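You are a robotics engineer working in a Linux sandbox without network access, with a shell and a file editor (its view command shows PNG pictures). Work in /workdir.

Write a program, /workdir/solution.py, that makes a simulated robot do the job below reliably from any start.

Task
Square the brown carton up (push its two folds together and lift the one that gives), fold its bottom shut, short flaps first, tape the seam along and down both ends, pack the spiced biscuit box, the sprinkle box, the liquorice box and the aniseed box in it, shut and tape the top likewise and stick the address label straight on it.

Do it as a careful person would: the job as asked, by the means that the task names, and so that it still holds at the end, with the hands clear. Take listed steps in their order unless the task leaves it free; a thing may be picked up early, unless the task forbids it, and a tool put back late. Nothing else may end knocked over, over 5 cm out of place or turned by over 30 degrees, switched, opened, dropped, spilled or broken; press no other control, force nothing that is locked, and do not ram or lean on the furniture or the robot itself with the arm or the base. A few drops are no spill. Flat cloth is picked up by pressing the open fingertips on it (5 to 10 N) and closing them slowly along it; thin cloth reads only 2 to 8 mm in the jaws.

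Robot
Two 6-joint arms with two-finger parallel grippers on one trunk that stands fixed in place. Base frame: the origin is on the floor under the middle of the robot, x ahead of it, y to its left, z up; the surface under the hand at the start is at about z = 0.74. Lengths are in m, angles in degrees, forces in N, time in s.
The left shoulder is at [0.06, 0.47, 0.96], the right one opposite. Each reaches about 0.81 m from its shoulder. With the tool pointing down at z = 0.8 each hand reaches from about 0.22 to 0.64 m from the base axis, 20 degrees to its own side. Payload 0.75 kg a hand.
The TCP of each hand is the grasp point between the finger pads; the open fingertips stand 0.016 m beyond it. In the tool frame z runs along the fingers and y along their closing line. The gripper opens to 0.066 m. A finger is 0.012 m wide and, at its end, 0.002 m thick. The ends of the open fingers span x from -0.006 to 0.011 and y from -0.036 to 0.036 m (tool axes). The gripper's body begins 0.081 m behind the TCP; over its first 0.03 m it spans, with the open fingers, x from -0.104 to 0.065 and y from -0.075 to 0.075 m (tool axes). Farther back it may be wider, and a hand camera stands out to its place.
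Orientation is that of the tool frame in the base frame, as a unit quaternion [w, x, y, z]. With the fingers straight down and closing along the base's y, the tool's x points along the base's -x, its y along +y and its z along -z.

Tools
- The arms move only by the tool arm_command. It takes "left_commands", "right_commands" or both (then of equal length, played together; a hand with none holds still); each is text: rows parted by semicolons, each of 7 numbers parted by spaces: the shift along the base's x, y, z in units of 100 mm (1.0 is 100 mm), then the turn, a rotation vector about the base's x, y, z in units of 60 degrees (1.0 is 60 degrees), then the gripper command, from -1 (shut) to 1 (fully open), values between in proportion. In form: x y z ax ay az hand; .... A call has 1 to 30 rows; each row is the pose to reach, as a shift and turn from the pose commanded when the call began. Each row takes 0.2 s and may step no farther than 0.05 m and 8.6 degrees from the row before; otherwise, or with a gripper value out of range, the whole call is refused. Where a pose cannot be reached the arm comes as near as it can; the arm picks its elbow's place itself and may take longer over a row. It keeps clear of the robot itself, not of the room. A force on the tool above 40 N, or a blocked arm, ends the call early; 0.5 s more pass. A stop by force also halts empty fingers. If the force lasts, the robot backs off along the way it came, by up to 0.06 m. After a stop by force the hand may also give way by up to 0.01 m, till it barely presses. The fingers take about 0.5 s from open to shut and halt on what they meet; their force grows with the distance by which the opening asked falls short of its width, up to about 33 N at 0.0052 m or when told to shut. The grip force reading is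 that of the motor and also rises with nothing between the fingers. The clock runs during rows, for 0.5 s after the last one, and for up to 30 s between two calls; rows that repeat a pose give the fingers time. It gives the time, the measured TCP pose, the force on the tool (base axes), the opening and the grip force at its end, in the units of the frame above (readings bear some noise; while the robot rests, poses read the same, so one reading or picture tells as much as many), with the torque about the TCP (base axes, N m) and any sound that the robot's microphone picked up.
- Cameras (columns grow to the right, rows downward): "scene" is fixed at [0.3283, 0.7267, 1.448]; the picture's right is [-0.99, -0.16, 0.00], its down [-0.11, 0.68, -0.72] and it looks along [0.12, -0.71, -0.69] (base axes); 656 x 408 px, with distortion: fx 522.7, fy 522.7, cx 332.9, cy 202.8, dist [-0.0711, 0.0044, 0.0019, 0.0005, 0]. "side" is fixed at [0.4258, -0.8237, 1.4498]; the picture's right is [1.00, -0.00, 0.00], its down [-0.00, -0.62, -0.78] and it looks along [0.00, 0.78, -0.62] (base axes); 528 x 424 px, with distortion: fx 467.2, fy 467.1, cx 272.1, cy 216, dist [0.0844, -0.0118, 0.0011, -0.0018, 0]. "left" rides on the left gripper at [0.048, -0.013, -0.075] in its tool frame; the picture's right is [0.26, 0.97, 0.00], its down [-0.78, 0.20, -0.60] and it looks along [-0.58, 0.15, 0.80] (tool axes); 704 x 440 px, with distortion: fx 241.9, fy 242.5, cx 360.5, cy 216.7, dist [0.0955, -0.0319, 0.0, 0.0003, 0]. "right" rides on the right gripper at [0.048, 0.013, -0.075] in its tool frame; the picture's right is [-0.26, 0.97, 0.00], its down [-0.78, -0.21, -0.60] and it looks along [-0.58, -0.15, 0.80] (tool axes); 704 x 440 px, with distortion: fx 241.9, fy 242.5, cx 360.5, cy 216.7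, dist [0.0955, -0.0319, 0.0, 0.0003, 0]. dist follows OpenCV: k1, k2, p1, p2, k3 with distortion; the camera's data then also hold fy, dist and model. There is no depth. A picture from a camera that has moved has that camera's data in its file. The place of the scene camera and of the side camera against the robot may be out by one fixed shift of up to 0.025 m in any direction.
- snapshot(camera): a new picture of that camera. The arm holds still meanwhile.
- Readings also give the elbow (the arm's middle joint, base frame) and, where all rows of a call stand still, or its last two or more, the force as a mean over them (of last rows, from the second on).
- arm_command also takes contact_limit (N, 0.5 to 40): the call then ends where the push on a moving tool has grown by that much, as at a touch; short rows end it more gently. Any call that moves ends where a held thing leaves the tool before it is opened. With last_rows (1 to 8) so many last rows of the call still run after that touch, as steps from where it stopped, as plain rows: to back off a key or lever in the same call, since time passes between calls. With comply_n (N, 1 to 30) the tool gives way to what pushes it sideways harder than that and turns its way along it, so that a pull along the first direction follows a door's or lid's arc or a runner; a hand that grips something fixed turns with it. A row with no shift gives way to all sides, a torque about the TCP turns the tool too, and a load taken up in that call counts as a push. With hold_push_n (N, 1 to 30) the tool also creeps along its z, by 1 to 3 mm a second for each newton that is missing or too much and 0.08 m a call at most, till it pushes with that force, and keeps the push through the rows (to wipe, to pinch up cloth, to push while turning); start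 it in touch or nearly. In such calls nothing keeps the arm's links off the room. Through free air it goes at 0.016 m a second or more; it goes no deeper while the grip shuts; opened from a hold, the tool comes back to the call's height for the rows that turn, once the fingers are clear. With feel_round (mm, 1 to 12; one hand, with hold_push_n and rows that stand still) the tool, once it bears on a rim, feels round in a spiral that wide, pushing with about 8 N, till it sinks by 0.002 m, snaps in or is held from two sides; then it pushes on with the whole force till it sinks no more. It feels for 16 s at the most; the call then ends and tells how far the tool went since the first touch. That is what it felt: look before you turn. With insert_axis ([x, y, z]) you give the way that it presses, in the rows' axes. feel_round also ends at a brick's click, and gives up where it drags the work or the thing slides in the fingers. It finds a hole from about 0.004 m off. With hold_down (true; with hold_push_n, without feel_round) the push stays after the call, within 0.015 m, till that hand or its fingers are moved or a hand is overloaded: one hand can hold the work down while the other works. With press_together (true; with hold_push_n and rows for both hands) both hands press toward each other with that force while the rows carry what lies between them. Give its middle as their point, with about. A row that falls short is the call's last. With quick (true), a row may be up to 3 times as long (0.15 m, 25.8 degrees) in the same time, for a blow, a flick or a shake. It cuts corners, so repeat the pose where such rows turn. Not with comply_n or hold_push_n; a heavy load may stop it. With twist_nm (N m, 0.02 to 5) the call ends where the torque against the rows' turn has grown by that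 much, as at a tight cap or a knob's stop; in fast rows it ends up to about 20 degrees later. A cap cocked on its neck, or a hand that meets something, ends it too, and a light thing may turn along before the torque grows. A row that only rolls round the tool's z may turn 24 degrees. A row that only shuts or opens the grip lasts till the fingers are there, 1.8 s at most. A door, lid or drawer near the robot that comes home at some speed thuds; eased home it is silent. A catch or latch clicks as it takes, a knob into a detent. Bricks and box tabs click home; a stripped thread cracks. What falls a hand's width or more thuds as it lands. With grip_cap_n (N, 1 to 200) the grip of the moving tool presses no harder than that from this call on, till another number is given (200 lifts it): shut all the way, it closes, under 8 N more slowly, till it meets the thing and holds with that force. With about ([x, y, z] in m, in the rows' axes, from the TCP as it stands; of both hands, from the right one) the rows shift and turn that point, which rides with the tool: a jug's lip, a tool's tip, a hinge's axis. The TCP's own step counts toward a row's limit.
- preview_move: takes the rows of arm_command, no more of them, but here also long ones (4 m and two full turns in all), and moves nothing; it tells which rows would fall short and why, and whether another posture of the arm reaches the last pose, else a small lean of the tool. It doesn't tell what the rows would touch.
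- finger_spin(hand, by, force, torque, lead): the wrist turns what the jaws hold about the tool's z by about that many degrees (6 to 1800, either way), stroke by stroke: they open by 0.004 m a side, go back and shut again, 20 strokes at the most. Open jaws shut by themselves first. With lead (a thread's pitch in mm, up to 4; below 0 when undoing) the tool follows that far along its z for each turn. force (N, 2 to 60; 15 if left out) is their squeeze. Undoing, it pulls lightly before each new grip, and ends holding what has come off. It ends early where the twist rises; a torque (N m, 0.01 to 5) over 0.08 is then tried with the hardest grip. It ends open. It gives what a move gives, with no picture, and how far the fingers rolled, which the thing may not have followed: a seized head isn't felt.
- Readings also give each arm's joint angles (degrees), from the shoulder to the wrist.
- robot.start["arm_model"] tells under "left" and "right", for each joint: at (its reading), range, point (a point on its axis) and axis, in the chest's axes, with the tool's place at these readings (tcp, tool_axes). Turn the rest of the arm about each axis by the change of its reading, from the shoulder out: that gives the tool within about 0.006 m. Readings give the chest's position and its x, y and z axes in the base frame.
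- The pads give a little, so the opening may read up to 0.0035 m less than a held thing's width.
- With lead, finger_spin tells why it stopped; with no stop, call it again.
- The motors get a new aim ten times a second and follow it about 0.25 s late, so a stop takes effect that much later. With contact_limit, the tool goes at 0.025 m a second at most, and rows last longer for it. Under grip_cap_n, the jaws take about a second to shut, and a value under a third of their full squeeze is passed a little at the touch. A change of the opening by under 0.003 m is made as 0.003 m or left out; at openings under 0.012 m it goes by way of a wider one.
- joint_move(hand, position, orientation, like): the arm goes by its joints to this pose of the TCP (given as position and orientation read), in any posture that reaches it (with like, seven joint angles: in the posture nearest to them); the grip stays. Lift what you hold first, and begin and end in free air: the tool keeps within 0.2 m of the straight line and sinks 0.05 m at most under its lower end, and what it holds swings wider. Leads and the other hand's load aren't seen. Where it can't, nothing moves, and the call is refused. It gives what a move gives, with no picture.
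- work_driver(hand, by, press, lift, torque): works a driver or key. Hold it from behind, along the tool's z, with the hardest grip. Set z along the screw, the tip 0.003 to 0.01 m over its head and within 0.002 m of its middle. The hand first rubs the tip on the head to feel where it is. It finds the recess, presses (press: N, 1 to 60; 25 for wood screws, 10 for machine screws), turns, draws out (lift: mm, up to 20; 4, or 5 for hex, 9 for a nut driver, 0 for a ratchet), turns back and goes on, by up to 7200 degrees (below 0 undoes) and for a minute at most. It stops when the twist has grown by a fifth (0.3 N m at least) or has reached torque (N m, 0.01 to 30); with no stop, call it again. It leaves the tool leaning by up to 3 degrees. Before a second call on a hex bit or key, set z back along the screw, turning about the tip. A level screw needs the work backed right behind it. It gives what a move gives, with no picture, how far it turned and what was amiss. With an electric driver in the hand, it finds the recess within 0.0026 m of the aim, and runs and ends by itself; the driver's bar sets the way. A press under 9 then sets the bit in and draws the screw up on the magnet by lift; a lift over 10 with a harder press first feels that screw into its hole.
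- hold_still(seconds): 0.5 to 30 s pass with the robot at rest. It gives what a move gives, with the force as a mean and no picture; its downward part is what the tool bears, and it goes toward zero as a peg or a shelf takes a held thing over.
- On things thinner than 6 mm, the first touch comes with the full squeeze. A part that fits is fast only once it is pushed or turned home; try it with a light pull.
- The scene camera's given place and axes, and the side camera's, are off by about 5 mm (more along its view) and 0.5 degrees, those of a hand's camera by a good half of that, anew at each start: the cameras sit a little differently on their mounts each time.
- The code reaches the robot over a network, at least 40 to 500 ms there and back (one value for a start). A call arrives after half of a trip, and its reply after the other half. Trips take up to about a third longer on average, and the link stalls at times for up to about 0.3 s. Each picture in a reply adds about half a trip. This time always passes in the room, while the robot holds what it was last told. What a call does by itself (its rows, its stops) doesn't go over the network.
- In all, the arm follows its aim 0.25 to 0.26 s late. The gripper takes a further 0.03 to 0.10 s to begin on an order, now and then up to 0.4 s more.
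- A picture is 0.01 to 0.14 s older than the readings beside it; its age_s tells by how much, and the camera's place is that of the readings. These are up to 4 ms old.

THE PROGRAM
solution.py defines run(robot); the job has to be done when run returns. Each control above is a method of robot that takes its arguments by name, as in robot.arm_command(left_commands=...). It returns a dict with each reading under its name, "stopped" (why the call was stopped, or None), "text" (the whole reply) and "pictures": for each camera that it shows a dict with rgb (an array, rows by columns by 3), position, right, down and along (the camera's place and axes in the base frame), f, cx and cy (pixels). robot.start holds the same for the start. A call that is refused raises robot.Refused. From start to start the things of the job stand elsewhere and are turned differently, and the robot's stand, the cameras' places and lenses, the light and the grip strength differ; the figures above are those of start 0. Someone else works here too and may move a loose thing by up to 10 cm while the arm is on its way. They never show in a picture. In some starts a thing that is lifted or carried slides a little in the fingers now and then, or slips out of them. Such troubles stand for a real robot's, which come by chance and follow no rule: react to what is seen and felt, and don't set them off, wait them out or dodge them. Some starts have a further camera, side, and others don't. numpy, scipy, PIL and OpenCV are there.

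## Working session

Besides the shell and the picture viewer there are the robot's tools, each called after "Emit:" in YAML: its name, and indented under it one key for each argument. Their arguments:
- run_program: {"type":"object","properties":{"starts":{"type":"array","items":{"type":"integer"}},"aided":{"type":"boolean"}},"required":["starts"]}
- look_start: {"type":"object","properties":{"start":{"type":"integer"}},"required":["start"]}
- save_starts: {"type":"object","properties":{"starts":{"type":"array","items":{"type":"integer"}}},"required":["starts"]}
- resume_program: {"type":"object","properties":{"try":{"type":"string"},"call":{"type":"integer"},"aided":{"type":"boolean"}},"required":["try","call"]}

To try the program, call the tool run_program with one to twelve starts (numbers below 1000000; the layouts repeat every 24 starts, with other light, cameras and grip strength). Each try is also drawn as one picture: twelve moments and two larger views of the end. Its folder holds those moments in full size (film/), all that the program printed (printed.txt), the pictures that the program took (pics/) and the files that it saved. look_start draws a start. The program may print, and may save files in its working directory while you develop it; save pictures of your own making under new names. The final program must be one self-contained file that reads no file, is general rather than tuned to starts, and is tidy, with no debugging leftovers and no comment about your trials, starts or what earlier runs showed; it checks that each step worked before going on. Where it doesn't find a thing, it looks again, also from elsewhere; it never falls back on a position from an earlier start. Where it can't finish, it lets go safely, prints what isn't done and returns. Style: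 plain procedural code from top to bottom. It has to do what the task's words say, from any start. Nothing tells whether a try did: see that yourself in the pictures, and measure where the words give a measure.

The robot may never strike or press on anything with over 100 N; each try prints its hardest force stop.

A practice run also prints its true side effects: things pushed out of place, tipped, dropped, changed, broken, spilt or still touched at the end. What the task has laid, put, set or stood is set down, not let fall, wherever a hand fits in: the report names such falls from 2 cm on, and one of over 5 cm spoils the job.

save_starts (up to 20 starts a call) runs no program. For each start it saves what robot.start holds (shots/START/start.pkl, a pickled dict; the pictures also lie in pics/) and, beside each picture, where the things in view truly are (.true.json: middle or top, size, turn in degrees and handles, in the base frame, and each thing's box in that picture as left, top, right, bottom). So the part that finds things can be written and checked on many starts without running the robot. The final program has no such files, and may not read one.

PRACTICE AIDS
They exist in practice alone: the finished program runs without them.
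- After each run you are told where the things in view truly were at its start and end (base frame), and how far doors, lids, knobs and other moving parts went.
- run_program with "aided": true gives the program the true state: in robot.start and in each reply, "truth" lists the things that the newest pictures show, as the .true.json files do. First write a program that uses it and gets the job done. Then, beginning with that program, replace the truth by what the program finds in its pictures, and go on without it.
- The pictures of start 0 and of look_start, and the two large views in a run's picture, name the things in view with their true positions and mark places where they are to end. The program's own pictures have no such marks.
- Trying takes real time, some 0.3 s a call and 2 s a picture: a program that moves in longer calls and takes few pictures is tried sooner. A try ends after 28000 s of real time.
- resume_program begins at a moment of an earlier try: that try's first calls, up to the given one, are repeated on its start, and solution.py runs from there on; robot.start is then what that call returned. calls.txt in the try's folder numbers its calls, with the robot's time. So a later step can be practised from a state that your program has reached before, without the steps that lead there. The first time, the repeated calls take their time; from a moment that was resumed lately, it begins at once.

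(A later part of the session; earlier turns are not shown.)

```bash
cd /workdir; cat src/mot.py
```

```text
HANDS = ('left', 'right')
OPEN, SHUT = 0.066, 0.0
STICKING = np.array([0.24, 0.42, 0.38, 0.15, 0.11, 0.28])
SAG = np.array([0.0, 2.2, 1.5, 2.5, 1.65, 0.0])
S = {}


def call(name, **args):
    """One call to the robot; its readings are kept."""
    reply = getattr(S['robot'], name)(**args)
    if 'left_position' in reply:
        S['read'] = reply
    return reply


def read_pose(h):
    return pose(S['read'][h + '_position'], from_quat(S['read'][h + '_orientation']))


def read_joints(h):
    return np.delete(np.array(S['read'][h + '_joint angles']), 2)


def correction(h, q, offset):
    """From where the motors say a hand is to where it is. An offset holds six joint angles and the base's shift."""
    return shifted(fk(h, q + offset[:6]), offset[6:] / 1000) @ inv(fk(h, q))


def tool(h):
    return correction(h, read_joints(h), S['offset'][h]) @ read_pose(h)


def force(h):
    return np.array(S['read'][h + '_ft_force'])


def opening(h):
    return S['read'][h + '_grip_width']


def levers(h, q):
    """How far the TCP rises per radian of each joint."""
    z = fk(h, q)[2, 3]
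    return np.array([fk(h, q + d)[2, 3] - z for d in np.eye(6) * 0.1]) / np.radians(0.1)


def postures(h, T):
    return ik(h, shifted(T, -S['offset'][h][6:] / 1000))


def reached(h, q):
    return shifted(fk(h, q), S['offset'][h][6:] / 1000)


def nearest_joints(h, T, near):
    return min(postures(h, T), key=lambda q: np.abs(q - near).sum(), default=None)


def aim_here(h):
    S['aim'][h], S['q'][h] = tool(h), read_joints(h) + S['offset'][h][:6]


def begin(robot):
    S.clear()
    S.update(robot=robot, read=robot.start, aim={}, sent={}, grip={}, q={}, lead={}, offset={}, mount={})
    for h in HANDS:
        q = read_joints(h)
        S['offset'][h], S['grip'][h], S['lead'][h] = np.zeros(9), OPEN, np.zeros(6)
        S['sent'][h] = fk(h, q + SAG * levers(h, q))
        aim_here(h)
    S['mount'] = {camera: np.zeros(6) for camera in robot.start['pictures']}


def with_allowance(h, T):
    """The pose to command so that the soft, sticky joints come to rest at T."""
    q = nearest_joints(h, T, S['q'][h])
    if q is None:
        return inv(correction(h, S['q'][h] - S['offset'][h][:6], S['offset'][h])) @ T
    S['lead'][h] = np.clip(S['lead'][h] + 2 * (q - S['q'][h]), -STICKING, STICKING)
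    S['q'][h] = q
    return fk(h, q - S['offset'][h][:6] + S['lead'][h] + SAG * levers(h, q))


def play(rows, **options):
    """Sends rows of (pose, opening) per hand. False if the motion was cut short."""
    count = len(next(iter(rows.values())))
    for first in range(0, count, 30):
        texts, sent = {}, {}
        for h, own in rows.items():
            A = B = S['sent'][h]
            lines = []
            for T, w in own[first:first + 30]:
                T = with_allowance(h, T)
                size = max(np.linalg.norm((T - B)[:3, 3]) / 0.0495, np.linalg.norm(rotvec(T[:3, :3] @ B[:3, :3].T)) / 8.5)
                B = between(B, T, 1 / max(size, 1.0))
                row = (*(10 * (B - A)[:3, 3]), *(rotvec(B[:3, :3] @ A[:3, :3].T) / 60), np.clip(w / 0.033 - 1, -1, 1))
                lines.append(' '.join('%.4f' % v for v in row))
            texts[h + '_commands'], sent[h] = ';'.join(lines), B
        reply = call('arm_command', **texts, **options)
        cut = bool(reply['stopped']) or 'out of reach' in reply['text']
        for h, own in rows.items():
            S['aim'][h], S['grip'][h] = own[first:first + 30][-1]
            S['sent'][h] = sent[h]
            q = nearest_joints(h, S['aim'][h], read_joints(h))
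            S['q'][h] = S['q'][h] if q is None else q
            if cut:
                S['sent'][h] = read_pose(h)
                aim_here(h)
        if cut:
            return False
    return True


def go(*stations, step=0.04, turn=7.5, rest=0, may_stop=False, **options):
    """Moves through stations: dicts of hand -> pose and hand_grip -> opening. False if it was stopped and may be."""
    used = [h for h in HANDS if any(h in s or h + '_grip' in s for s in stations)]
    now = {h: (S['aim'][h], S['grip'][h]) for h in used}
    rows = {h: [] for h in used}
    for s in stations:
        goal = {h: (s.get(h, now[h][0]), s.get(h + '_grip', now[h][1])) for h in used}
        n = s.get('rows', 1)
        for h in used:
            A, B = now[h][0], goal[h][0]
            n = max(n, np.linalg.norm(B[:3, 3] - A[:3, 3]) / s.get('step', step),
                    np.linalg.norm(rotvec(B[:3, :3] @ A[:3, :3].T)) / s.get('turn', turn))
        n = int(np.ceil(n - 1e-6))
        for h in used:
            rows[h] += [(between(now[h][0], goal[h][0], k / n), goal[h][1]) for k in range(1, n + 1)]
        now = goal
    for h in used:
        rows[h] += [now[h]] * rest
    done = play(rows, **options)
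    if not done and not may_stop:
        raise RuntimeError('a move was cut short: %s' % (S['read']['stopped'] or 'out of reach'))
    return done


def leeway(h, q, poses):
    """The least room to the joints' ends and to a straight wrist while an arm follows poses from the angles q."""
    least, A = 30.0, reached(h, q)
    for B in poses:
        for s in (0.25, 0.5, 0.75, 1):
            q, before = nearest_joints(h, between(A, B, s), q), q
            if q is None or np.abs(q - before).max() > 60:
                return -1.0
            least = min(least, (q - JOINT_LO).min(), (JOINT_HI - q).min(), abs(q[4]))
        A = B
    return least


def posture(h, T, ahead=()):
    """The best joint angles for a pose from which further poses are to follow, or None."""
    return max(postures(h, T), key=lambda q: min(leeway(h, q, [T, *ahead]), 12) - abs(q[3]) / 100, default=None)


def within_reach(h, T):
    """The pose, drawn toward the shoulder as far as is needed."""
    wrist = T[:3, 3] - T[:3, 2] * HAND - SHOULDER[h]
    spare = np.sqrt(max(0.582 ** 2 - wrist[2] ** 2, 0.01)) / np.linalg.norm(wrist[:2])
    return shifted(T, min(spare - 1, 0) * wrist * [1, 1, 0])


def raised(h, T, height):
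    return within_reach(h, shifted(T, max(height - T[2, 3], 0) * UP)) if T[2, 3] < height else T


def lifted(h, q, height):
    """Joint angles with the shoulder raised until the hand is at least at a height."""
    for _ in range(2):
        q = q - np.eye(6)[1] * np.clip(np.degrees((reached(h, q)[2, 3] - height) / min(levers(h, q)[1], -0.1)), 0, 30)
    return q


def swing(ends, height):
    """Stations along which arms go from one set of joint angles to another."""
    n = 1
    for h, (a, b) in ends.items():
        way = [fk(h, lifted(h, a + (b - a) * s, height)) for s in np.linspace(0, 1, 9)]
        n = max(n, np.abs(b - a).max() / 12)
        for A, B in zip(way, way[1:]):
            n = max(n, 8 * np.linalg.norm((B - A)[:3, 3]) / 0.04, 8 * np.linalg.norm(rotvec(B[:3, :3] @ A[:3, :3].T)) / 7.5)
    return [{'step': 0.05, 'turn': 8.5, **{h: reached(h, lifted(h, a + (b - a) * s, height)) for h, (a, b) in ends.items()}}
            for s in np.linspace(0, 1, int(np.ceil(n)) + 1)[1:]]


def bend_wrist_over(h, q):
    """Goes by the joints through the straight wrist, which poses alone leave open."""
    motors = q - S['offset'][h][:6] + SAG * levers(h, q)
    T = fk(h, motors)
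    reply = call('joint_move', hand=h, position=T[:3, 3].tolist(), orientation=to_quat(T[:3, :3]).tolist(), like=np.insert(motors, 2, 0).tolist())
    S['sent'][h], S['aim'][h], S['q'][h] = T, reached(h, q), q
    if reply['stopped']:
        S['sent'][h] = read_pose(h)
        aim_here(h)
        raise RuntimeError('a move was cut short: %s' % reply['stopped'])


def travel(goals, height, ahead=None, **last):
    """Lifts hands to a height, swings them there along their joints and lowers them to their goals."""
    up, ends = {h: raised(h, S['aim'][h], height) for h in goals}, {}
    for h, T in goals.items():
        ends[h] = nearest_joints(h, up[h], S['q'][h]), posture(h, raised(h, T, height), [T, *(ahead or {}).get(h, ())])
        if ends[h][0] is None or ends[h][1] is None:
            raise RuntimeError('a place is out of reach of the %s arm' % h)
    for h, (a, b) in list(ends.items()):
        if a[4] * b[4] < 0:
            before, after = [a + (b - a) * np.clip((abs(a[4]) + k) / abs(a[4] - b[4]), 0, 1) for k in (-16, 16)]
            go(up, *swing({h: (a, before)}, height))
            bend_wrist_over(h, lifted(h, after, height))
            up[h], ends[h] = S['aim'][h], (after, b)
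    go(up, *swing(ends, height), dict(goals, step=0.025, **last), rest=1)


def backed(T, distance):
    return shifted(T, -distance * T[:3, 2])


def grasp(h, T, gap=0.05):
    """Goes on to a pose with open fingers and shuts them there."""
    go({h + '_grip': gap, 'rows': 2}, {h: T}, step=0.015, rest=1)
    settle({h: T})
    go({h + '_grip': SHUT, 'rows': 4})
    return opening(h)


def release(h, distance=0.05, gap=0.04):
    go({h + '_grip': gap, 'rows': 3}, {h: backed(S['aim'][h], distance)}, step=0.02)


def settle(goals, tolerance=0.0015, tries=2):
    """Makes up for the sag and friction of the joints, in free air."""
    for _ in range(tries):
        if max(np.linalg.norm((T - tool(h))[:3, 3]) for h, T in goals.items()) < tolerance:
            return
        for h in goals:
            shift, turn = (tool(h) - S['aim'][h])[:3, 3], tool(h)[:3, :3] @ S['aim'][h][:3, :3].T
            if np.linalg.norm(shift) > 0.008 or np.linalg.norm(rotvec(turn)) > 2.5:
                S['sent'][h] = pose(S['sent'][h][:3, 3] + shift, turn @ S['sent'][h][:3, :3])
                aim_here(h)
        go(steer(goals, gain=0.9, limit=0.05), rest=1)


def camera_pose(view, offset, mount):
    T = view['read'] @ small_pose(mount)
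    return T if offset is None else correction(view['camera'], view['q'], offset) @ T


def look(camera):
    view = make_view(call('snapshot', camera=camera)['pictures'][camera])
    view.update(camera=camera, read=view['T'])
    if camera in HANDS:
        view.update(q=read_joints(camera), opening=opening(camera), tool=read_pose(camera))
    view['T'] = camera_pose(view, S['offset'].get(camera), S['mount'][camera])
    return view


def steer(goals, free=None, gain=0.7, limit=0.004):
    """One step that moves each hand's aim by what it is off its goal; a free direction is left as it is."""
    station = {}
    for h, T in goals.items():
        miss = T[:3, 3] - tool(h)[:3, 3]
        if free is not None:
            miss -= free * (miss @ free)
        turn = np.clip(rotvec(T[:3, :3] @ tool(h)[:3, :3].T) * gain, -700 * limit, 700 * limit)
        A = S['aim'][h]
        station[h] = pose(A[:3, 3] + np.clip(gain * miss, -limit, limit), cv2.Rodrigues(np.radians(turn))[0] @ A[:3, :3])
    return station
```

```bash
cd /workdir; cat src/see.py src/start.py src/dbg.py
```

```text
LONG, SHORT, DEEP, CARD = 0.24, 0.17, 0.101, 0.0035
FINGER = np.array([(x, y, z) for z, xs, ys in ((0.018, (-0.008, 0.011), (-0.002, 0.005)),
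                                                (-0.035, (-0.011, 0.028), (-0.002, 0.026)),
                                                (-0.062, (-0.014, 0.034), (-0.002, 0.036)))
                   for x in xs for y in ys])
LENS = {h: pose([0.048, 0.013 * m, -0.075], frame([-0.577, -0.1535 * m, 0.802], x=[-0.257 * m, 0.966, 0]))
        for h, m in MIRROR.items()}


def clear_of_fingers(view):
    """1 where a picture isn't covered by the fingers of its own hand."""
    mask = np.ones(view['rgb'].shape[:2], np.uint8)
    if view['camera'] in HANDS:
        for side in (1, -1):
            c = at(inv(LENS[view['camera']]), (FINGER + [0, view['opening'] / 2, 0]) * [1, side, 1])
            uv = c[:, :2] / np.maximum(c[:, 2:], 0.004) * 1.04 * view['K'][0, 0] + view['K'][:2, 2]
            cv2.fillConvexPoly(mask, cv2.convexHull(uv.astype(np.int32)), 0)
    return cv2.erode(mask, np.ones((11, 11), np.uint8))


def colours(view):
    """Redness, yellowness and brightness of each pixel."""
    if 'colours' not in view:
        f = cv2.GaussianBlur(view['rgb'].astype(np.float32), (0, 0), 0.8) + 4
        view['colours'] = np.log(f[..., 0] / f[..., 1]), np.log(f[..., 1] / f[..., 2]), f.max(2)
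        view['clear'] = clear_of_fingers(view).astype(np.float32)
    return view['colours']


def ramp(v, a, b):
    return np.clip((v - a) / (b - a), 0, 1)


def card_colour(view):
    red, yellow, bright = colours(view)
    return (ramp(red, 0.0, 0.1) * ramp(red, 0.55, 0.45) * ramp(yellow, 0.1, 0.18) * ramp(yellow, 0.68, 0.55)
            * ramp(bright, 30, 50))


def table_colour(view):
    red, yellow, bright = colours(view)
    return ramp(yellow / 2 - red, 0.05, 0.12) * ramp(red, 0.05, 0) * ramp(yellow, -0.1, -0.03) * ramp(bright, 18, 30)


def warmth(view):
    f = view['rgb'].astype(np.float32)
    return cv2.GaussianBlur(2 * f[..., 0] - f[..., 1] - f[..., 2], (0, 0), 0.6) / 100


def edge_samples(a, b, inward, spacing=0.006):
    """Points along an edge, each with a second point along it and a third inside its face."""
    a, b = np.array(a, float), np.array(b, float)
    P = a + (b - a) * np.linspace(0.07, 0.93, max(3, int(np.linalg.norm(b - a) / spacing)))[:, None]
    return np.stack([P, P + 0.002 * unit(b - a), P + 0.002 * unit(inward)], 1)


def across_edges(view, samples):
    """The pixels of edge samples and the directions from them into their faces."""
    p, along, inside = np.moveaxis(project(view, samples), 1, 0)
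    n = (along - p)[:, ::-1] * [-1, 1]
    return p, n * (np.sign(((inside - p) * n).sum(1)) / (np.linalg.norm(n, axis=1) + 1e-9))[:, None]


def find_edges(view, field, samples, reach, least=0.04):
    """Searches across each edge sample for the steepest rise of a field toward its inside."""
    p, n = across_edges(view, samples)
    s = np.arange(-reach - 3, reach + 3.01, 0.5)
    uv = p[:, None] + n[:, None] * s[:, None]
    seen = cv2.erode((sample(view['clear'], uv) > 0.99).astype(np.uint8), np.ones((1, 11), np.uint8), borderValue=0)
    rise = gaussian_filter1d(sample(field, uv), 1.5 if reach < 10 else 3, axis=1, order=1) * seen
    k = np.clip((rise * (1 - 0.4 * np.abs(s) / reach)).argmax(1), 1, len(s) - 2)
    i = np.arange(len(k))
    a, b, c = rise[i, k - 1], rise[i, k], rise[i, k + 1]
    good = np.flatnonzero((b > least) & (a > 0) & (c > 0))
    at_s = s[k] + np.clip(0.25 * (a - c) / np.minimum(a - 2 * b + c, -1e-6), -0.25, 0.25)
    return good, (p + n * at_s[:, None])[good], n[good]


def edge_misses(view, P, found, T=None):
    good, uv, n = found
    return np.nan_to_num(((project(view, P[good], T) - uv) * n).sum(1), nan=50.0)


def descend(misses, x, scale):
    """Robust steps toward the least misses, for unknowns that are scaled by how doubtful they are."""
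    for _ in range(3):
        r = np.concatenate(misses(x))
        J = np.array([np.concatenate(misses(x + d)) - r for d in np.eye(len(x)) * 0.01]).T / 0.01
        w = 1 / (1 + (r / scale) ** 2) / (4 * scale) ** 2
        x = x - np.linalg.solve(J.T @ (J * w[:, None]) + np.eye(len(x)), J.T @ (w * r) + x)
    return x


def level_pose(x, y, yaw, z=TABLE):
    return pose([x, y, z], rz(np.radians(yaw)))


def flat_outline():
    """The upper outline of the flat carton, about the middle of its lower long wall."""
    low, high, a, d, c = 2 * CARD, 0.0132, LONG / 2, LONG / 2 - SHORT, -LONG / 2 - SHORT
    edges = [edge_samples([-0.05, a + 0.0005, low], [0.05, a + 0.0005, low], [0, -1, 0]),
             edge_samples([-0.05, c - 0.0005, high], [0.05, c - 0.0005, high], [0, 1, 0])]
    for s in (1, -1):
        edges += [edge_samples([s * 0.134, a - 0.003, low], [s * 0.134, d + 0.003, high], [-s, 0, 0]),
                  edge_samples([s * 0.1372, d - 0.003, high], [s * 0.1372, c + 0.003, high], [-s, 0, 0]),
                  edge_samples([s * 0.055, a - 0.003, low], [s * 0.133, a - 0.003, low], [0, -1, 0]),
                  edge_samples([s * 0.055, c + 0.003, high], [s * 0.137, c + 0.003, high], [0, 1, 0])]
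    return np.concatenate(edges)


def calibrate(views, place, doubt=(60, 60, 20)):
    """Fits joint offsets, camera mounts and the flat carton's place to pictures of its outline."""
    cameras = sorted({v['camera'] for v in views})
    outline = flat_outline()
    spread = list(doubt) + [1.2, 0.8, 0.8, 2.5, 2.5, 5, 7, 7, 0.7] * 2
    for camera in cameras:
        spread += [3.5, 3.5, 5, 0.3, 0.3, 0.3] if camera in HANDS else [15, 15, 15, 0.6, 0.6, 0.6]
    spread = np.array(spread)

    def unpack(x):
        x = x * spread
        C = level_pose(place[0] + x[0] / 1000, place[1] + x[1] / 1000, place[2] + x[2])
        return C, dict(zip(HANDS, x[3:21].reshape(2, 9))), dict(zip(cameras, x[21:].reshape(-1, 6)))

    def misses(x):
        C, offset, mount = unpack(x)
        P = at(C, outline[:, 0])
        return [edge_misses(v, P, f, camera_pose(v, offset.get(v['camera']), mount[v['camera']]))
                for v, f in zip(views, found)]

    x = np.zeros(len(spread))
    for reach in (50, 35, 20, 10, 5, 3):
        C, offset, mount = unpack(x)
        found = []
        for v in views:
            v['T'] = camera_pose(v, offset.get(v['camera']), mount[v['camera']])
            coarse = card_colour(v) * (1 - table_colour(v))
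            found.append(find_edges(v, coarse if reach > 8 else warmth(v), at(C, outline), reach))
        x = descend(misses, x, max(reach / 5, 0.5))
    agree = [int((np.abs(r) < 1).sum()) for r in misses(x)]
    return (*unpack(x), agree)


CELL = 0.004
MAP_X, MAP_Y = np.meshgrid(np.arange(0.1, 0.9, CELL), np.arange(-0.76, 0.72, CELL))


def from_above(view, field, z):
    """A field of a picture laid out on a level over the table; 0 where it isn't seen."""
    colours(view)
    return sample(field * view['clear'], project(view, np.stack([MAP_X, MAP_Y, np.full(MAP_X.shape, z)], -1)))


def best_place(score, shape, reach, yaws, allowed=1):
    """Where a shape (a function of x and y) fits a map best: (fit, x, y, yaw)."""
    n = int(reach / CELL)
    X, Y = np.meshgrid(np.arange(-n, n + 1) * CELL, np.arange(-n, n + 1) * CELL)
    best = (-9.0,)
    for yaw in yaws:
        c, s = np.cos(np.radians(yaw)), np.sin(np.radians(yaw))
        kernel = shape(c * X + s * Y, c * Y - s * X).astype(np.float32)
        fit = cv2.filter2D(score, -1, kernel / np.abs(kernel).sum(), borderType=cv2.BORDER_CONSTANT) * allowed
        k = fit.argmax()
        best = max(best, (fit.flat[k], MAP_X.flat[k], MAP_Y.flat[k], yaw))
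    return best


def rectangle(length, width, rim):
    def shape(x, y):
        outside = np.maximum(np.abs(x) - length / 2, np.abs(y) - width / 2)
        return (outside < 0) - 1.0 * ((outside >= 0) & (outside < rim))
    return shape


def find_flat_carton(views):
    score = sum(from_above(v, card_colour(v) - table_colour(v), TABLE + 0.01) for v in views)
    fit, x, y, yaw = best_place(np.clip(score, -1, 1), rectangle(0.272, LONG + SHORT, 0.04), 0.31, range(-45, 46, 3))
    return (*at(level_pose(x, y, yaw), [0, SHORT / 2, 0])[:2], yaw) if fit > 0.4 else None


DOWN = frame(-UP, x=[-1, 0, 0])


def survey_poses(h, target, count):
    """Poses on a hand's own side whose camera sees the target, as unlike in their joints as may be."""
    found = []
    for x in (0.28, 0.38, 0.47):
        for out in (0.17, 0.26):
            for z in (0.93, 1.04):
                place = np.array([x, target[1] - MIRROR[h] * out, z])
                for roll in range(0, 360, 30):
                    for dip in (0, 20):
                        sight = frame(target - place - [0, 0, 0.05], x=rz(np.radians(roll))[:, 0]) @ rx(np.radians(-dip))
                        T = pose(place, sight @ LENS[h][:3, :3].T)
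                        q = posture(h, T)
                        if q is not None and 15 < q[4] < 112 and abs(q[3]) < 80 and abs(q[5]) < 120 and T[2, 2] < -0.35:
                            found.append((q, T))
    Q = np.array([q for q, _ in found]) * [1.5, 1, 1, 1, 1, 0.6]
    chosen = [int(np.abs(Q - Q.mean(0)).sum(1).argmin())]
    while len(chosen) < count:
        chosen.append(int(np.linalg.norm(Q[:, None] - Q[chosen], axis=2).min(1).argmax()))
    return [found[k][1] for k in sorted(chosen, key=lambda k: -Q[k, 5])]


def sighting(h, place, target, dip=15):
    """The handiest pose from which a hand's camera at a place sees the target clear of its fingers."""
    best = (1e9, None)
    for roll in range(0, 360, 15):
        sight = frame(np.subtract(target, place), x=rz(np.radians(roll))[:, 0]) @ rx(np.radians(-dip))
        T = pose(place, sight) @ inv(LENS[h])
        q = posture(h, T)
        if q is not None and 12 < q[4] < 115:
            best = min(best, (np.abs(q - S['q'][h]).sum() + 200 * T[2, 2], roll, T))
    return best[-1]


REST = {h: pose([0.33, -0.3 * m, 1.03], frame([0, 0.15 * m, -1], x=[-0.3, -m, 0])) for h, m in MIRROR.items()}


def survey():
    """Finds the flat carton and calibrates arms and cameras on it."""
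    travel(REST, 0.95)
    views = [look(camera) for camera in S['mount']]
    place = find_flat_carton(views)
    middle = at(level_pose(*place), [0, -SHORT / 2, 0])
    for left, right in zip(*[survey_poses(h, middle, 7) for h in HANDS]):
        travel({'left': left, 'right': right}, 0.92)
        views += [look(h) for h in HANDS]
    if TR:
        c = TR['brown carton']
        C, S['offset'], S['mount'], agree = calibrate(views, (*c['centre'][:2], c['yaw'] + 90), (0.4, 0.4, 0.3))
    else:
        C, S['offset'], S['mount'], agree = calibrate(views, place)
    print(np.round(place, 3), agree, {h: o.round(1) for h, o in S['offset'].items()})
    for h in HANDS:
        aim_here(h)
    travel(REST, 0.92)
    S['C'] = C


# ---- development only ----
import pickle, os, sys
np.set_printoptions(precision=4, suppress=True, linewidth=200)
TR = {}
_call = call
NCALL = [0]
WATCH = []
def call(name, **args):
    if S['read'].get('heard') and not S['read'].get('shown'): print('  heard',NCALL[0],S['read']['heard']);S['read']['shown']=1
    r = _call(name, **args)
    NCALL[0] += 1
    if name in ('arm_command','joint_move'):
        if r['stopped']: print('  STOP', NCALL[0], r['stopped'])
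        for l in r['text'].split('\n'):
            if not any(l.startswith(k) for k in ('stop','heard','time','left_','right_','chest','left joints','right joints')): print('  TEXT', NCALL[0], l[:200])
    for t in r.get('truth', []) or []:
        o = TR.get(t['name'])
        if o and t['name'] in WATCH and np.linalg.norm(np.subtract(o['centre'], t['centre'])) > 0.012: print('  MOVED', o['t'], NCALL[0], t['name'][:14], o['centre'], t['centre'], o['yaw'], t['yaw'])
        TR[t['name']] = dict(t, t=NCALL[0])
    return r
def dbegin(robot):
    begin(robot)
    for t in robot.start.get('truth', []) or []:
        TR[t['name']] = dict(t, t=0)
    if RESUME is not None:
        st = pickle.loads(RESUME)
        S.update(st['S']); NCALL[0] = st['n']
        for k, v in st['TR'].items(): TR.setdefault(k, v)
def mark(name):
    pickle.dump({'S': {k: v for k, v in S.items() if k not in ('robot', 'read')}, 'n': NCALL[0], 'TR': TR}, open('mark_%s.pkl' % name, 'wb'))
    print('MARK', name, NCALL[0], 't=%.0f' % S['read']['time'])
def ang(n):
    t = TR.get('brown carton ' + n)
    return '?' if t is None else ('%.1f' % t['now'] if t['now'] < 9 else '%.0f' % t['now']) + ('' if t['t'] == NCALL[0] else '~')
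def cs():
    c = TR['brown carton']
    return 'C%s y%.0f t%.0f%s wall L%s R%s | bot L%s R%s F%s B%s | top L%s R%s F%s B%s' % (c['centre'], c['yaw'], c['tilt'], '' if c['t'] == NCALL[0] else '~', ang('left wall'), ang('right wall'), *[ang(s + ' ' + e + ' flap') for e in ('bottom', 'top') for s in ('left', 'right', 'front', 'back')])
def hs(h):
    T = tool(h); A = S['aim'][h]
    return '%s p%s e%s r%s F%s w%.1f' % (h[0], np.round(T[:3, 3], 3), np.round((T - A)[:3, 3] * 1000).astype(int), np.round(rotvec(T[:3, :3] @ A[:3, :3].T), 1), np.round(force(h)).astype(int), opening(h) * 1000)
def wait(s): return call('hold_still', seconds=s)

LOG=[]
_play=play
def play(rows,**o):
    ok=_play(rows,**o)
    if ok:
        for h in rows: LOG.append((h,S['q'][h]-S['offset'][h][:6],S['lead'][h].copy(),read_joints(h),force(h),S['read']['time'],S['sent'][h].copy(),np.array(S['read'][h+'_ft_torque']),read_pose(h)))
    return ok
def dump(): pickle.dump(LOG,open('log.pkl','wb'))
HIST=[]
def show(n,quiet=0):
    C=S['C'];c=TR['brown carton']
    s=' '.join([str(n),*['%s %s F%s'%(h[0],(at(inv(C),at(tool(h),CORNER[h]))*1000).round().astype(int),force(h).round().astype(int)) for h in HANDS],'w',ang('left wall'),str(c['tilt']),str(c['centre']),str(c['yaw'])])
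    HIST.append(s)
    if not quiet: print(s)
    else: open('hist.txt','w').write('\n'.join(HIST))
def body():
    """true pose of the tube's middle from the walls' and flaps' centres"""
    g=lambda n:np.array(TR['brown carton '+n]['centre']) if 'brown carton '+n in TR else None
    return g
def trueE(z=None):
    c=TR['brown carton'];w=TR['brown carton left wall']['now']
    F=level_pose(*c['centre'][:2],c['yaw']+90,c['centre'][2] if z is None else z)
    return F@pose([0.0868,0,0])
def fl(): return 'C%s y%.0f t%.0f w%s L%s R%s F%s B%s'%(TR['brown carton']['centre'],TR['brown carton']['yaw'],TR['brown carton']['tilt'],ang('left wall'),*[ang(s+' '+S.get('end','bottom')+' flap') for s in ('left','right','front','back')])
def ff(): return 'F%s%s'%(force('left').round().astype(int),force('right').round().astype(int))
def gunpose():
    g=TR['blue tape gun'];c=np.array(g['centre']);T=tool('right')@inv(ON_HANDLE)
    d=unit(c-np.array(g['handles'][0]));Z=unit(T[:3,2]-d*(d@T[:3,2]))
    X=rot(Z,-np.degrees(np.arctan2(0.0175,0.0935)))@d
    return pose(c,frame(Z,x=X))
def gs():
    if TR['blue tape gun']['t']!=NCALL[0]: return 'gun~'
    D=inv(tool('right')@inv(ON_HANDLE))@gunpose()
    return 'gun d%s r%s tilt%s w%.1f'%((D[:3,3]*1000).round().astype(int),rotvec(D[:3,:3]).round(1),TR['blue tape gun']['tilt'],opening('right')*1000)
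def dprint(n): print(n,fl(),ff())
def mm(v): return ' '.join('%.0f'%x for x in np.array(v)*1000)
def st(aim):
    E=trueE(S['E'][2,3]);G=gunpose();S['read']['shown']=1
    print(mm(aim),'|',mm(roller(S['E'],tool('right'))),'|',mm(at(inv(E),at(G,ROLLER))-[0,0,TOP]),'|',mm(at(inv(S['E']),E[:3,3])[:2]),'|F%.0f'%force('right')[2],'M%.2f'%(np.array(S['read']['right_ft_torque'])@E[:3,0]),S['read'].get('heard') or '')
def lying():
    g=TR['blue tape gun'];c=np.array(g['centre']);d=c-np.array(g['handles'][0])
    return level_pose(c[0],c[1],np.degrees(np.arctan2(d[1],d[0])-np.arctan2(0.0175,0.0935)),0.769)
def ends(E):
    for h in HANDS:
        T=sighting(h,at(E,OUT[h]*0.25+[-0.04*MIRROR[h],0,0.14]),at(E,OUT[h]*0.12+[0,0,0.01]))
        travel({h:T},1.05,**{h+'_grip':OPEN});look(h)
def lowE():
    c=TR['brown carton'];return level_pose(*c['centre'][:2],c['yaw']+90,TABLE+TOP)@pose([-0.0868,0,0])
def trueB(n): t=TR[n];return level_pose(*t['centre'][:2],t['yaw'])
def bs(n):
    t=TR[n];return '%s %s y%.0f t%.0f%s'%(n[:6],mm(at(inv(lowE()),t['centre'])+[0,0,TOP]),t['yaw'],t['tilt'],'' if t['t']==NCALL[0] else '~')
KEEP=[]
_look=look
def look(c):
    v=_look(c);KEEP.append(dict({k:x for k,x in v.items()},TR=dict(TR),n=NCALL[0],tag=S.get('tag'),held=S.get('held'),true_tool=tool(c) if c in HANDS else None));return v
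def keep(): pickle.dump(KEEP,open('views.pkl','wb'))
```

```bash
cd /workdir; cat src/sq.py src/stand.py src/flap.py src/turn.py src/tape.py
```

```text
CORNER = {'left': np.array([-0.003, 0, 0.016]), 'right': np.array([0.008, 0, 0.016])}


def pusher(h, y, z, lean):
    """A hand leaning outward with a corner of its fingertips at (y, z) of the lying carton."""
    a = np.radians(lean)
    M = frame([0, MIRROR[h] * np.sin(a), -np.cos(a)], x=[0, 1, 0])
    return pose(np.array([0, y, z]) - M @ CORNER[h], M)


def on_arc(C, angle, squeeze=0.003, down=0.0):
    """Both hands on the two folds while the short walls stand at an angle."""
    t = np.radians(angle)
    left, right = np.interp(angle, [25, 60, 100], [15, 32, 53]), np.interp(angle, [25, 55, 100, 135, 150], [20, 5, -30, -32, -22])
    face, past = np.radians(13 - right), 0.012
    y = -LONG / 2 - SHORT * np.cos(t) - 0.003 * np.sin(t) - past * np.sin(face) + squeeze
    z = 0.005 + SHORT * np.sin(t) - past * np.cos(face) - down
    return {'left': C @ pusher('left', LONG / 2 + CARD * np.sin(t) - squeeze, 0.011 * np.sin(np.radians(left)), left),
            'right': C @ pusher('right', y, z, right)}


def push_folds(C, height):
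    """Pushes the folds together and lifts the upper one. True once the carton has opened."""
    across = C[:3, 1]
    start = {'left': C @ pusher('left', LONG / 2 + 0.008, 0.006, 15), 'right': C @ pusher('right', -LONG / 2 - SHORT - 0.012, height, 20)}
    travel({h: shifted(T, 0.1 * UP) for h, T in start.items()}, 0.88)
    settle({h: shifted(T, 0.1 * UP) for h, T in start.items()}, 0.006)
    go({h: shifted(T, 0.02 * UP) for h, T in start.items()}, dict(start, left_grip=0.05, right_grip=0.05, step=0.006), rest=1)
    settle(start, 0.001, 3)
    lift, drag, flat, before = 0.0, [], None, None
    for _ in range(60):
        tips = {h: at(inv(C), at(tool(h), CORNER[h])) for h in HANDS}
        span, push = np.linalg.norm((tips['left'] - tips['right'])[1:]), -force('right') @ across
        if span > LONG + SHORT + 0.004:
            drag = drag[-1:] + [np.clip(push, 0, 8)]
        push -= np.mean(drag or [3])
        if span < LONG + SHORT - 0.008 and lift < 0.04:
            return False
        if flat is None and push > 4 and span < LONG + SHORT + 0.004 and before - span < 0.0007:
            flat = span
        before = span
        if flat and lift > 0.05 and span < flat - 0.005:
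            return True
        if flat and (push > 8 or lift < 0.02) and lift < 0.07:
            lift += 0.005 if lift < 0.02 else 0.008
        station = steer({'left': C @ pusher('left', 0, 0, 15), 'right': C @ pusher('right', 0, height + lift, 20)},
                        free=across, limit=0.008 if flat else 0.002)
        station['left'][2, 3] = S['aim']['left'][2, 3] + np.clip((force('left')[2] - 7) / 2500, -0.0015, 0.0015)
        station['left'][:3, 3] -= across * np.clip(tips['left'][1] - LONG / 2, 0, 0.003) * (force('left') @ across < 22)
        station['right'][:3, 3] += across * np.clip(((13 if lift < 0.07 else 19) - push) / 2000, -0.001, 0.002 + lift / 30)
        if not go(station, rest=1, may_stop=True):
            return False
        show('%.0f %.1f %.0f' % (lift * 1000, span * 1000, push), 1)
    return False


def on_flap(T, bend):
    """The right hand on the upper long flap of the lying tube T, with that flap bent outward."""
    flap = T @ pose([-DEEP / 2, 0, SHORT / 2 + CARD / 2], ry(np.radians(bend)))
    return flap @ pose([0.016 - FLAP, 0, 0], frame(rz(np.radians(25))[:, 0], x=[0, -1, 0]))


def stand_up(T, E):
    """Takes the lying tube T by a flap and rolls it on to its top flaps at E."""
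    low = shifted(on_flap(T, 25), -0.012 * UP)
    edge = np.array([RIM + FLAP, 0, -SHORT / 2 - CARD])
    start, end = at(T, edge), at(E, [-SHORT / 2 - CARD, 0, -RIM - FLAP])
    way = []
    for a in range(10, 91, 10):
        s = min(a / 60, 1)
        R = between(T, E, s)[:3, :3] @ ry(np.radians(a))
        tube = pose(start + s * (end - start) + 0.015 * np.sin(np.pi * s) * UP - R @ edge, R)
        way.append(on_flap(tube, np.interp(a, [0, 60, 90], [25, 20, 0])))
    travel({'right': backed(low, 0.05)}, 1.02, {'right': [low] + way}, right_grip=OPEN)
    go({'right': shifted(low, -0.012 * UP), 'step': 0.012}, {'rows': 1}, {'right': low, 'right_grip': 0.03},
       {'right': on_flap(T, 25), 'right_grip': SHUT, 'rows': 3}, rest=3)
    go(*[{'right': A} for A in way], step=0.02, turn=5, rest=1)
    release('right')


RIM, FLAP, TOP = DEEP / 2, 0.0868, 0.0525
OUT = {h: np.array([0, -m, 0]) for h, m in MIRROR.items()}


def leaning(h, lean):
    """A hand leaning toward its own end of the carton, with its fingers closing across the carton."""
    a = np.radians(lean)
    return frame(-OUT[h] * np.sin(a) - UP * np.cos(a), x=OUT[h])


def on_short_flap(h, E, angle, across, r, lean, aside=0):
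    """Shut fingertips on the outside of the short flap at a hand's own end of the carton E."""
    a, M = np.radians(angle), ry(np.radians(aside)) @ leaning(h, lean)
    p = [across, 0, RIM - CARD] + OUT[h] * (LONG / 2 - r * np.sin(a) + CARD * np.cos(a)) + UP * (r * np.cos(a) + CARD * np.sin(a))
    return E @ pose(p - M @ [np.interp(angle + lean, [85, 95], [-0.003, 0.008]), 0, 0.016], M)


def holding_near_flap(h, E, angle=0):
    hinge = E @ pose([-SHORT / 2 - CARD / 2, 0, RIM], ry(np.radians(angle)))
    return hinge @ pose(0.09 * OUT[h] + (FLAP - 0.014) * UP, leaning(h, 40))


def on_long_flap(h, E, angle, side):
    """Shut fingertips on the outside of the near (side: -1) or far (1) long flap of the carton E."""
    a, M = np.radians(angle), leaning(h, 40)
    p = 0.06 * OUT[h] + [side * (SHORT / 2 - 0.07 * np.sin(a) + CARD * np.cos(a)), 0, RIM + 0.07 * np.cos(a) + CARD * np.sin(a)]
    return E @ pose(p - M @ [0.008, 0, 0.016], M)


def overbend_right_flap(E, floppy):
    """The left hand holds the carton by its near flap while the right one bends its short flap far in."""
    hold, high = holding_near_flap('left', E), E[2, 3] + RIM + FLAP + 0.04
    deep = [on_short_flap('right', E, a, 0, np.interp(a, [90, 150], [0.068, 0.06]), np.interp(a, [60, 175], [25, -12]))
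            for a in range(-25, 166, 10)]
    square = on_short_flap('right', E, 2, 0.05, 0.06, 25)
    outside = shifted(square, E[:3, :3] @ OUT['right'] * 0.05)
    travel({'left': backed(hold, 0.05), 'right': outside if floppy else deep[0]}, high, {'left': [hold], 'right': deep}, right_grip=SHUT)
    grasp('left', hold)
    if floppy:
        first = [on_short_flap('right', E, a, -0.066, 0.068, 25, 20) for a in range(-25, 76, 10)]
        go({'right': square, 'step': 0.012}, {'right': square, 'rows': 2}, {'right': first[0]})
        dprint('sq')
        go(*[{'right': T} for T in first + first[:3:-1]], step=0.012)
        dprint('first')
        deep = deep[4:]
    go(*[{'right': T} for T in deep[:-8]], step=0.012)
    dprint('R90')
    go(*[{'right': T} for T in deep[-8:]], step=0.012, rest=2)
    dprint('Rmax')
    go(*[{'right': T} for T in deep[:-12:-1]], step=0.015)
    release('left')
    dprint('Rrest')


def fold_the_rest(E):
    """The left hand holds its short flap down until the near long flap lies over it; then the far flap follows."""
    high = E[2, 3] + RIM + FLAP + 0.04
    near = [holding_near_flap('right', E, a) for a in range(0, 51, 10)]
    short = [on_short_flap('left', E, a, 0.015, np.interp(a, [30, 90], [0.065, 0.05]), np.interp(a, [0, 80], [30, 45]))
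             for a in range(-25, 106, 10)]
    travel({'left': short[0], 'right': backed(near[0], 0.05)}, high, {'left': short, 'right': near}, left_grip=SHUT)
    grasp('right', near[0])
    go(*[{'left': T} for T in short], step=0.01, rest=1)
    dprint('L')
    go(*[{'right': T} for T in near], turn=4, rest=1)
    dprint('near')
    go({'left': backed(short[-1], 0.07)})
    far = [on_long_flap('left', E, a, 1) for a in range(-25, 96, 10)]
    travel({'left': far[0]}, high, {'left': far})
    go(*[{'left': T} for T in far], step=0.01, rest=1)
    dprint('far')
    go({'right': near[2]}, turn=5)
    release('right', gap=0.03)
    last = [on_long_flap('right', E, a, -1) for a in range(5, 96, 10)]
    travel({'right': last[0]}, high, {'right': last}, right_grip=SHUT)
    go(*[{'right': T} for T in last], step=0.01, rest=2)
    dprint('both')
    go(*[{'left': far[k - 1], 'right': last[k - 1]} for k in range(-1, -7, -1)], step=0.015)
    dprint('rest')


END, SIDE = LONG / 2 + CARD, SHORT / 2 + CARD


def on_corners(E, gap, tilt=58):
    """Both hands with open fingers astride two opposite upright edges of the carton E."""
    goals, t = {}, np.radians(tilt)
    for h in HANDS:
        out = -MIRROR[h] * unit([1, 1, 0])
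        M = frame(-out * np.cos(t) - UP * np.sin(t), x=-UP)
        corner = -MIRROR[h] * np.array([SIDE, END, 0]) + 0.005 * UP
        goals[h] = E @ pose(corner + out * (gap - OPEN / 2) - M @ [-0.003, 0, 0.016], M)
    return goals


def shove(E, goal):
    """Slides the carton from E to a goal."""
    way = [on_corners(between(E, goal, s), -0.003) for s in np.linspace(0, 1, 7)]
    travel(on_corners(E, 0.05), E[2, 3] + 0.15, {h: [s[h] for s in way] for h in HANDS}, left_grip=OPEN, right_grip=OPEN)
    settle(on_corners(E, 0.05), 0.003)
    go(on_corners(E, 0.015), dict(way[0], step=0.007), rest=1)
    dprint('caged')
    go(*way[1:], step=0.015, turn=6, rest=2)
    dprint('shoved')
    go(dict(on_corners(goal, 0.015), step=0.007), on_corners(goal, 0.05))


def pinching(F, tilt, gap):
    """Both hands with open fingertips end-on at the end walls of a carton, on the y axis of F."""
    goals, t = {}, np.radians(tilt)
    for h in HANDS:
        M = frame(-OUT[h] * np.cos(t) - UP * np.sin(t), x=-UP)
        goals[h] = F @ pose(OUT[h] * (END + gap) - M @ [0, 0, 0.016], M)
    return goals


def rolled(place, angle, lift=0.0):
    """The carton over a place on the table, rolled by an angle from standing on its bottom."""
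    M = ry(np.radians(angle))
    corners = np.array([(x, 0, z) for x in (-SIDE, SIDE) for z in (-TOP, RIM + FLAP)]) @ M.T
    return place @ pose([-corners[:, 0].mean(), 0, lift - corners[:, 2].min()], M)


def quarter_roll(start, end, first, last, point):
    """Pinches the carton at a point of its end walls and rolls it from one angle and place to another."""
    way = []
    for s in np.linspace(0, 1, 13):
        angle = first + (last - first) * np.clip(1.2 * s - 0.1, 0, 1)
        C = rolled(between(start, end, s), angle, np.interp(s, [0, 0.1, 0.85, 1], [0, 0.03, 0.03, -0.002]))
        way.append((C @ pose(point, ry(np.radians(-last))), np.interp(s, [0.5, 1], [0, 15])))
    stations = [pinching(*w, -0.018) for w in way]
    travel(pinching(*way[0], 0.03), 1.0, {h: [s[h] for s in stations] for h in HANDS}, left_grip=0.056, right_grip=0.056)
    settle(pinching(*way[0], 0.03), 0.003)
    go(pinching(*way[0], 0.01), dict(stations[0], step=0.007), rest=1)
    dprint('pinched')
    go(*stations[1:], step=0.015, turn=6, rest=2)
    dprint('carried')
    go(dict(pinching(way[-1][0], 20, 0.008), step=0.007), pinching(way[-1][0], 25, 0.035))


def turn_over(E, goal, sg=1):
    start, end = [shifted(F, (TABLE - F[2, 3]) * UP) for F in (E, goal)]
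    quarter_roll(start, end, 180 * sg, 90 * sg, [-0.035 * sg, 0, -0.005])
    quarter_roll(end, end, 90 * sg, 0, [-0.045 * sg, 0, 0.032])


ROLLER, ROLLER_RADIUS = np.array([0.143, -0.049, 0.0]), 0.012
ON_HANDLE = pose([-0.04, -0.016, -0.006], frame([0.616, 0, -0.788], x=[1, 0, 0]))
PAST_END, LEG, STEEP, LOW = END + ROLLER_RADIUS, 0.075, 100, 25


def gun_at(E, across, along, height, angle):
    """The right hand, with the gun's roller at this place over the top of the carton E and its handle raised by an angle."""
    a = np.radians(angle)
    M = frame([-1, 0, 0], x=[0, -np.cos(a), -np.sin(a)])
    return E @ pose([across, along, TOP + height] - M @ ROLLER, M) @ S['held']


def roller(E, T):
    return at(inv(E) @ T @ inv(S['held']), ROLLER) - TOP * UP


def roll(E, along, height, angle, step=0.006):
    """Shifts the roller's aim and steers it on to the seam. Gives where it has got to and the torque on the hand."""
    aim = roller(E, S['aim']['right']) + [-0.6 * roller(E, tool('right'))[0], along, height]
    go({'right': gun_at(E, *aim, angle)}, step=step, turn=4, rest=1)
    st(aim)
    return (*roller(E, tool('right'))[1:], np.array(S['read']['right_ft_torque']) @ E[:3, 0])


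def bear_on(E, way, angle, torque):
    """Moves the roller's aim in steps until the torque on the hand has passed a value."""
    for _ in range(10):
        along, height, now = roll(E, *way, angle)
        if now / torque > 1:
            return along, height
    raise RuntimeError('the tape gun does not bear on the carton')


def on_both_flaps(E, height):
    M = leaning('left', 40)
    return E @ pose([0, 0.05, TOP + height] - M @ [0.008, 0, 0.016], M)


def on_top(E, height):
    """The left hand's shut fingertips on the far half of the carton's top, out of the gun's way."""
    M = rz(np.radians(-65)) @ leaning('left', 50)
    return E @ pose([0.06, 0.02, TOP + height] - M @ [0.008, 0, 0.016], M)


def press_down(T, newtons):
    """Sinks the left hand toward a pose under the surface until it pushes with a force."""
    for _ in range(10):
        if force('left')[2] > newtons and tool('left')[2, 3] < T[2, 3] + 0.014:
            return
        go(steer({'left': T}, limit=0.006), rest=1)


def hold_flaps(E):
    settle({'left': on_both_flaps(E, 0.07)})
    go({'left': on_both_flaps(E, 0.025)}, step=0.012, rest=1)
    go({'left_grip': 0.04, 'rows': 2})
    press_down(on_both_flaps(E, -0.01), 15)


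def lay_tape(E):
    """Rolls the tape up the right end, along the seam and down the left end, and cuts it."""
    start = np.array([-PAST_END - 0.012, -LEG - 0.004])
    go({'right': gun_at(E, 0, *start, STEEP)}, step=0.012, rest=1)
    for _ in range(2):
        y, z, free = roll(E, *(start - roller(E, tool('right'))[1:]), STEEP)
    roll(E, 0.02, 0, STEEP)
    y, z = bear_on(E, (0.005, 0), STEEP, free - 0.62)
    y, z, torque = roll(E, 0, -0.006 - z, STEEP)
    for _ in range(8):
        if torque < free - 0.2 or z < 0.012:
            y, z, torque = roll(E, -0.001, 0.007, STEEP)
    roll(E, 0.008, 0, STEEP)
    roll(E, 0, -0.008, STEEP)
    y, top = bear_on(E, (0.002, -0.004), STEEP, free + 0.33)
    y, z, _ = roll(E, -0.04 - y, 0, STEEP)
    aside = shifted(on_top(E, 0.05), E[:3, :3] @ [0.03, 0.03, 0])
    go({'left': tool('left')}, {'left': on_both_flaps(E, 0.05)}, {'left': aside, 'left_grip': SHUT}, step=0.015)
    y, z, _ = roll(E, 0.02 - y, 0, STEEP)
    y, z, _ = roll(E, 0.08 - y, 0, STEEP)
    roll(E, 0, 0.004, 60)
    roll(E, 0, 0.004, LOW)
    y, top = bear_on(E, (0.002, -0.004), LOW, free - 0.35)
    go({'left': on_top(E, 0.02)}, {'left': on_top(E, 0), 'step': 0.008}, rest=1)
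    press_down(on_top(E, -0.01), 20)
    y, z, _ = roll(E, END - 0.015 - y, 0, LOW)
    top = before = z
    for _ in range(14):
        if z > top - 0.014:
            before, (y, z, _) = z, roll(E, 0.004, min(z - before, 0), LOW)
    roll(E, -0.01, 0, LOW)
    y, z = bear_on(E, (-0.005, 0), LOW, free + 0.65)
    y, z, _ = roll(E, 0, (-LEG - z) / 2, LOW)
    roll(E, 0, -LEG - z, LOW)
    roll(E, 0.004, 0.022, LOW + 5)
    for angle in (38, 45, 52):
        roll(E, 0, 0.001, angle)
    roll(E, 0.04, 0.005, angle)
    go({'right': gun_at(E, 0, PAST_END + 0.06, 0.06, angle)}, step=0.02)
    go({'left': tool('left')}, {'left': aside}, step=0.015)


def fetch_gun(G):
    H = G @ ON_HANDLE
    travel({'right': shifted(H, 0.06 * UP)}, 0.95, right_grip=0.05)
    grasp('right', H)
    go({'right': shifted(H, 0.08 * UP)}, step=0.01, rest=2)


def return_gun(G):
    H = G @ ON_HANDLE
    travel({'right': shifted(H, 0.07 * UP)}, 1.17)
    go({'right': H}, step=0.008, rest=2)
    go({'right_grip': 0.05, 'rows': 3}, {'right': shifted(H, 0.06 * UP)}, step=0.02)
```

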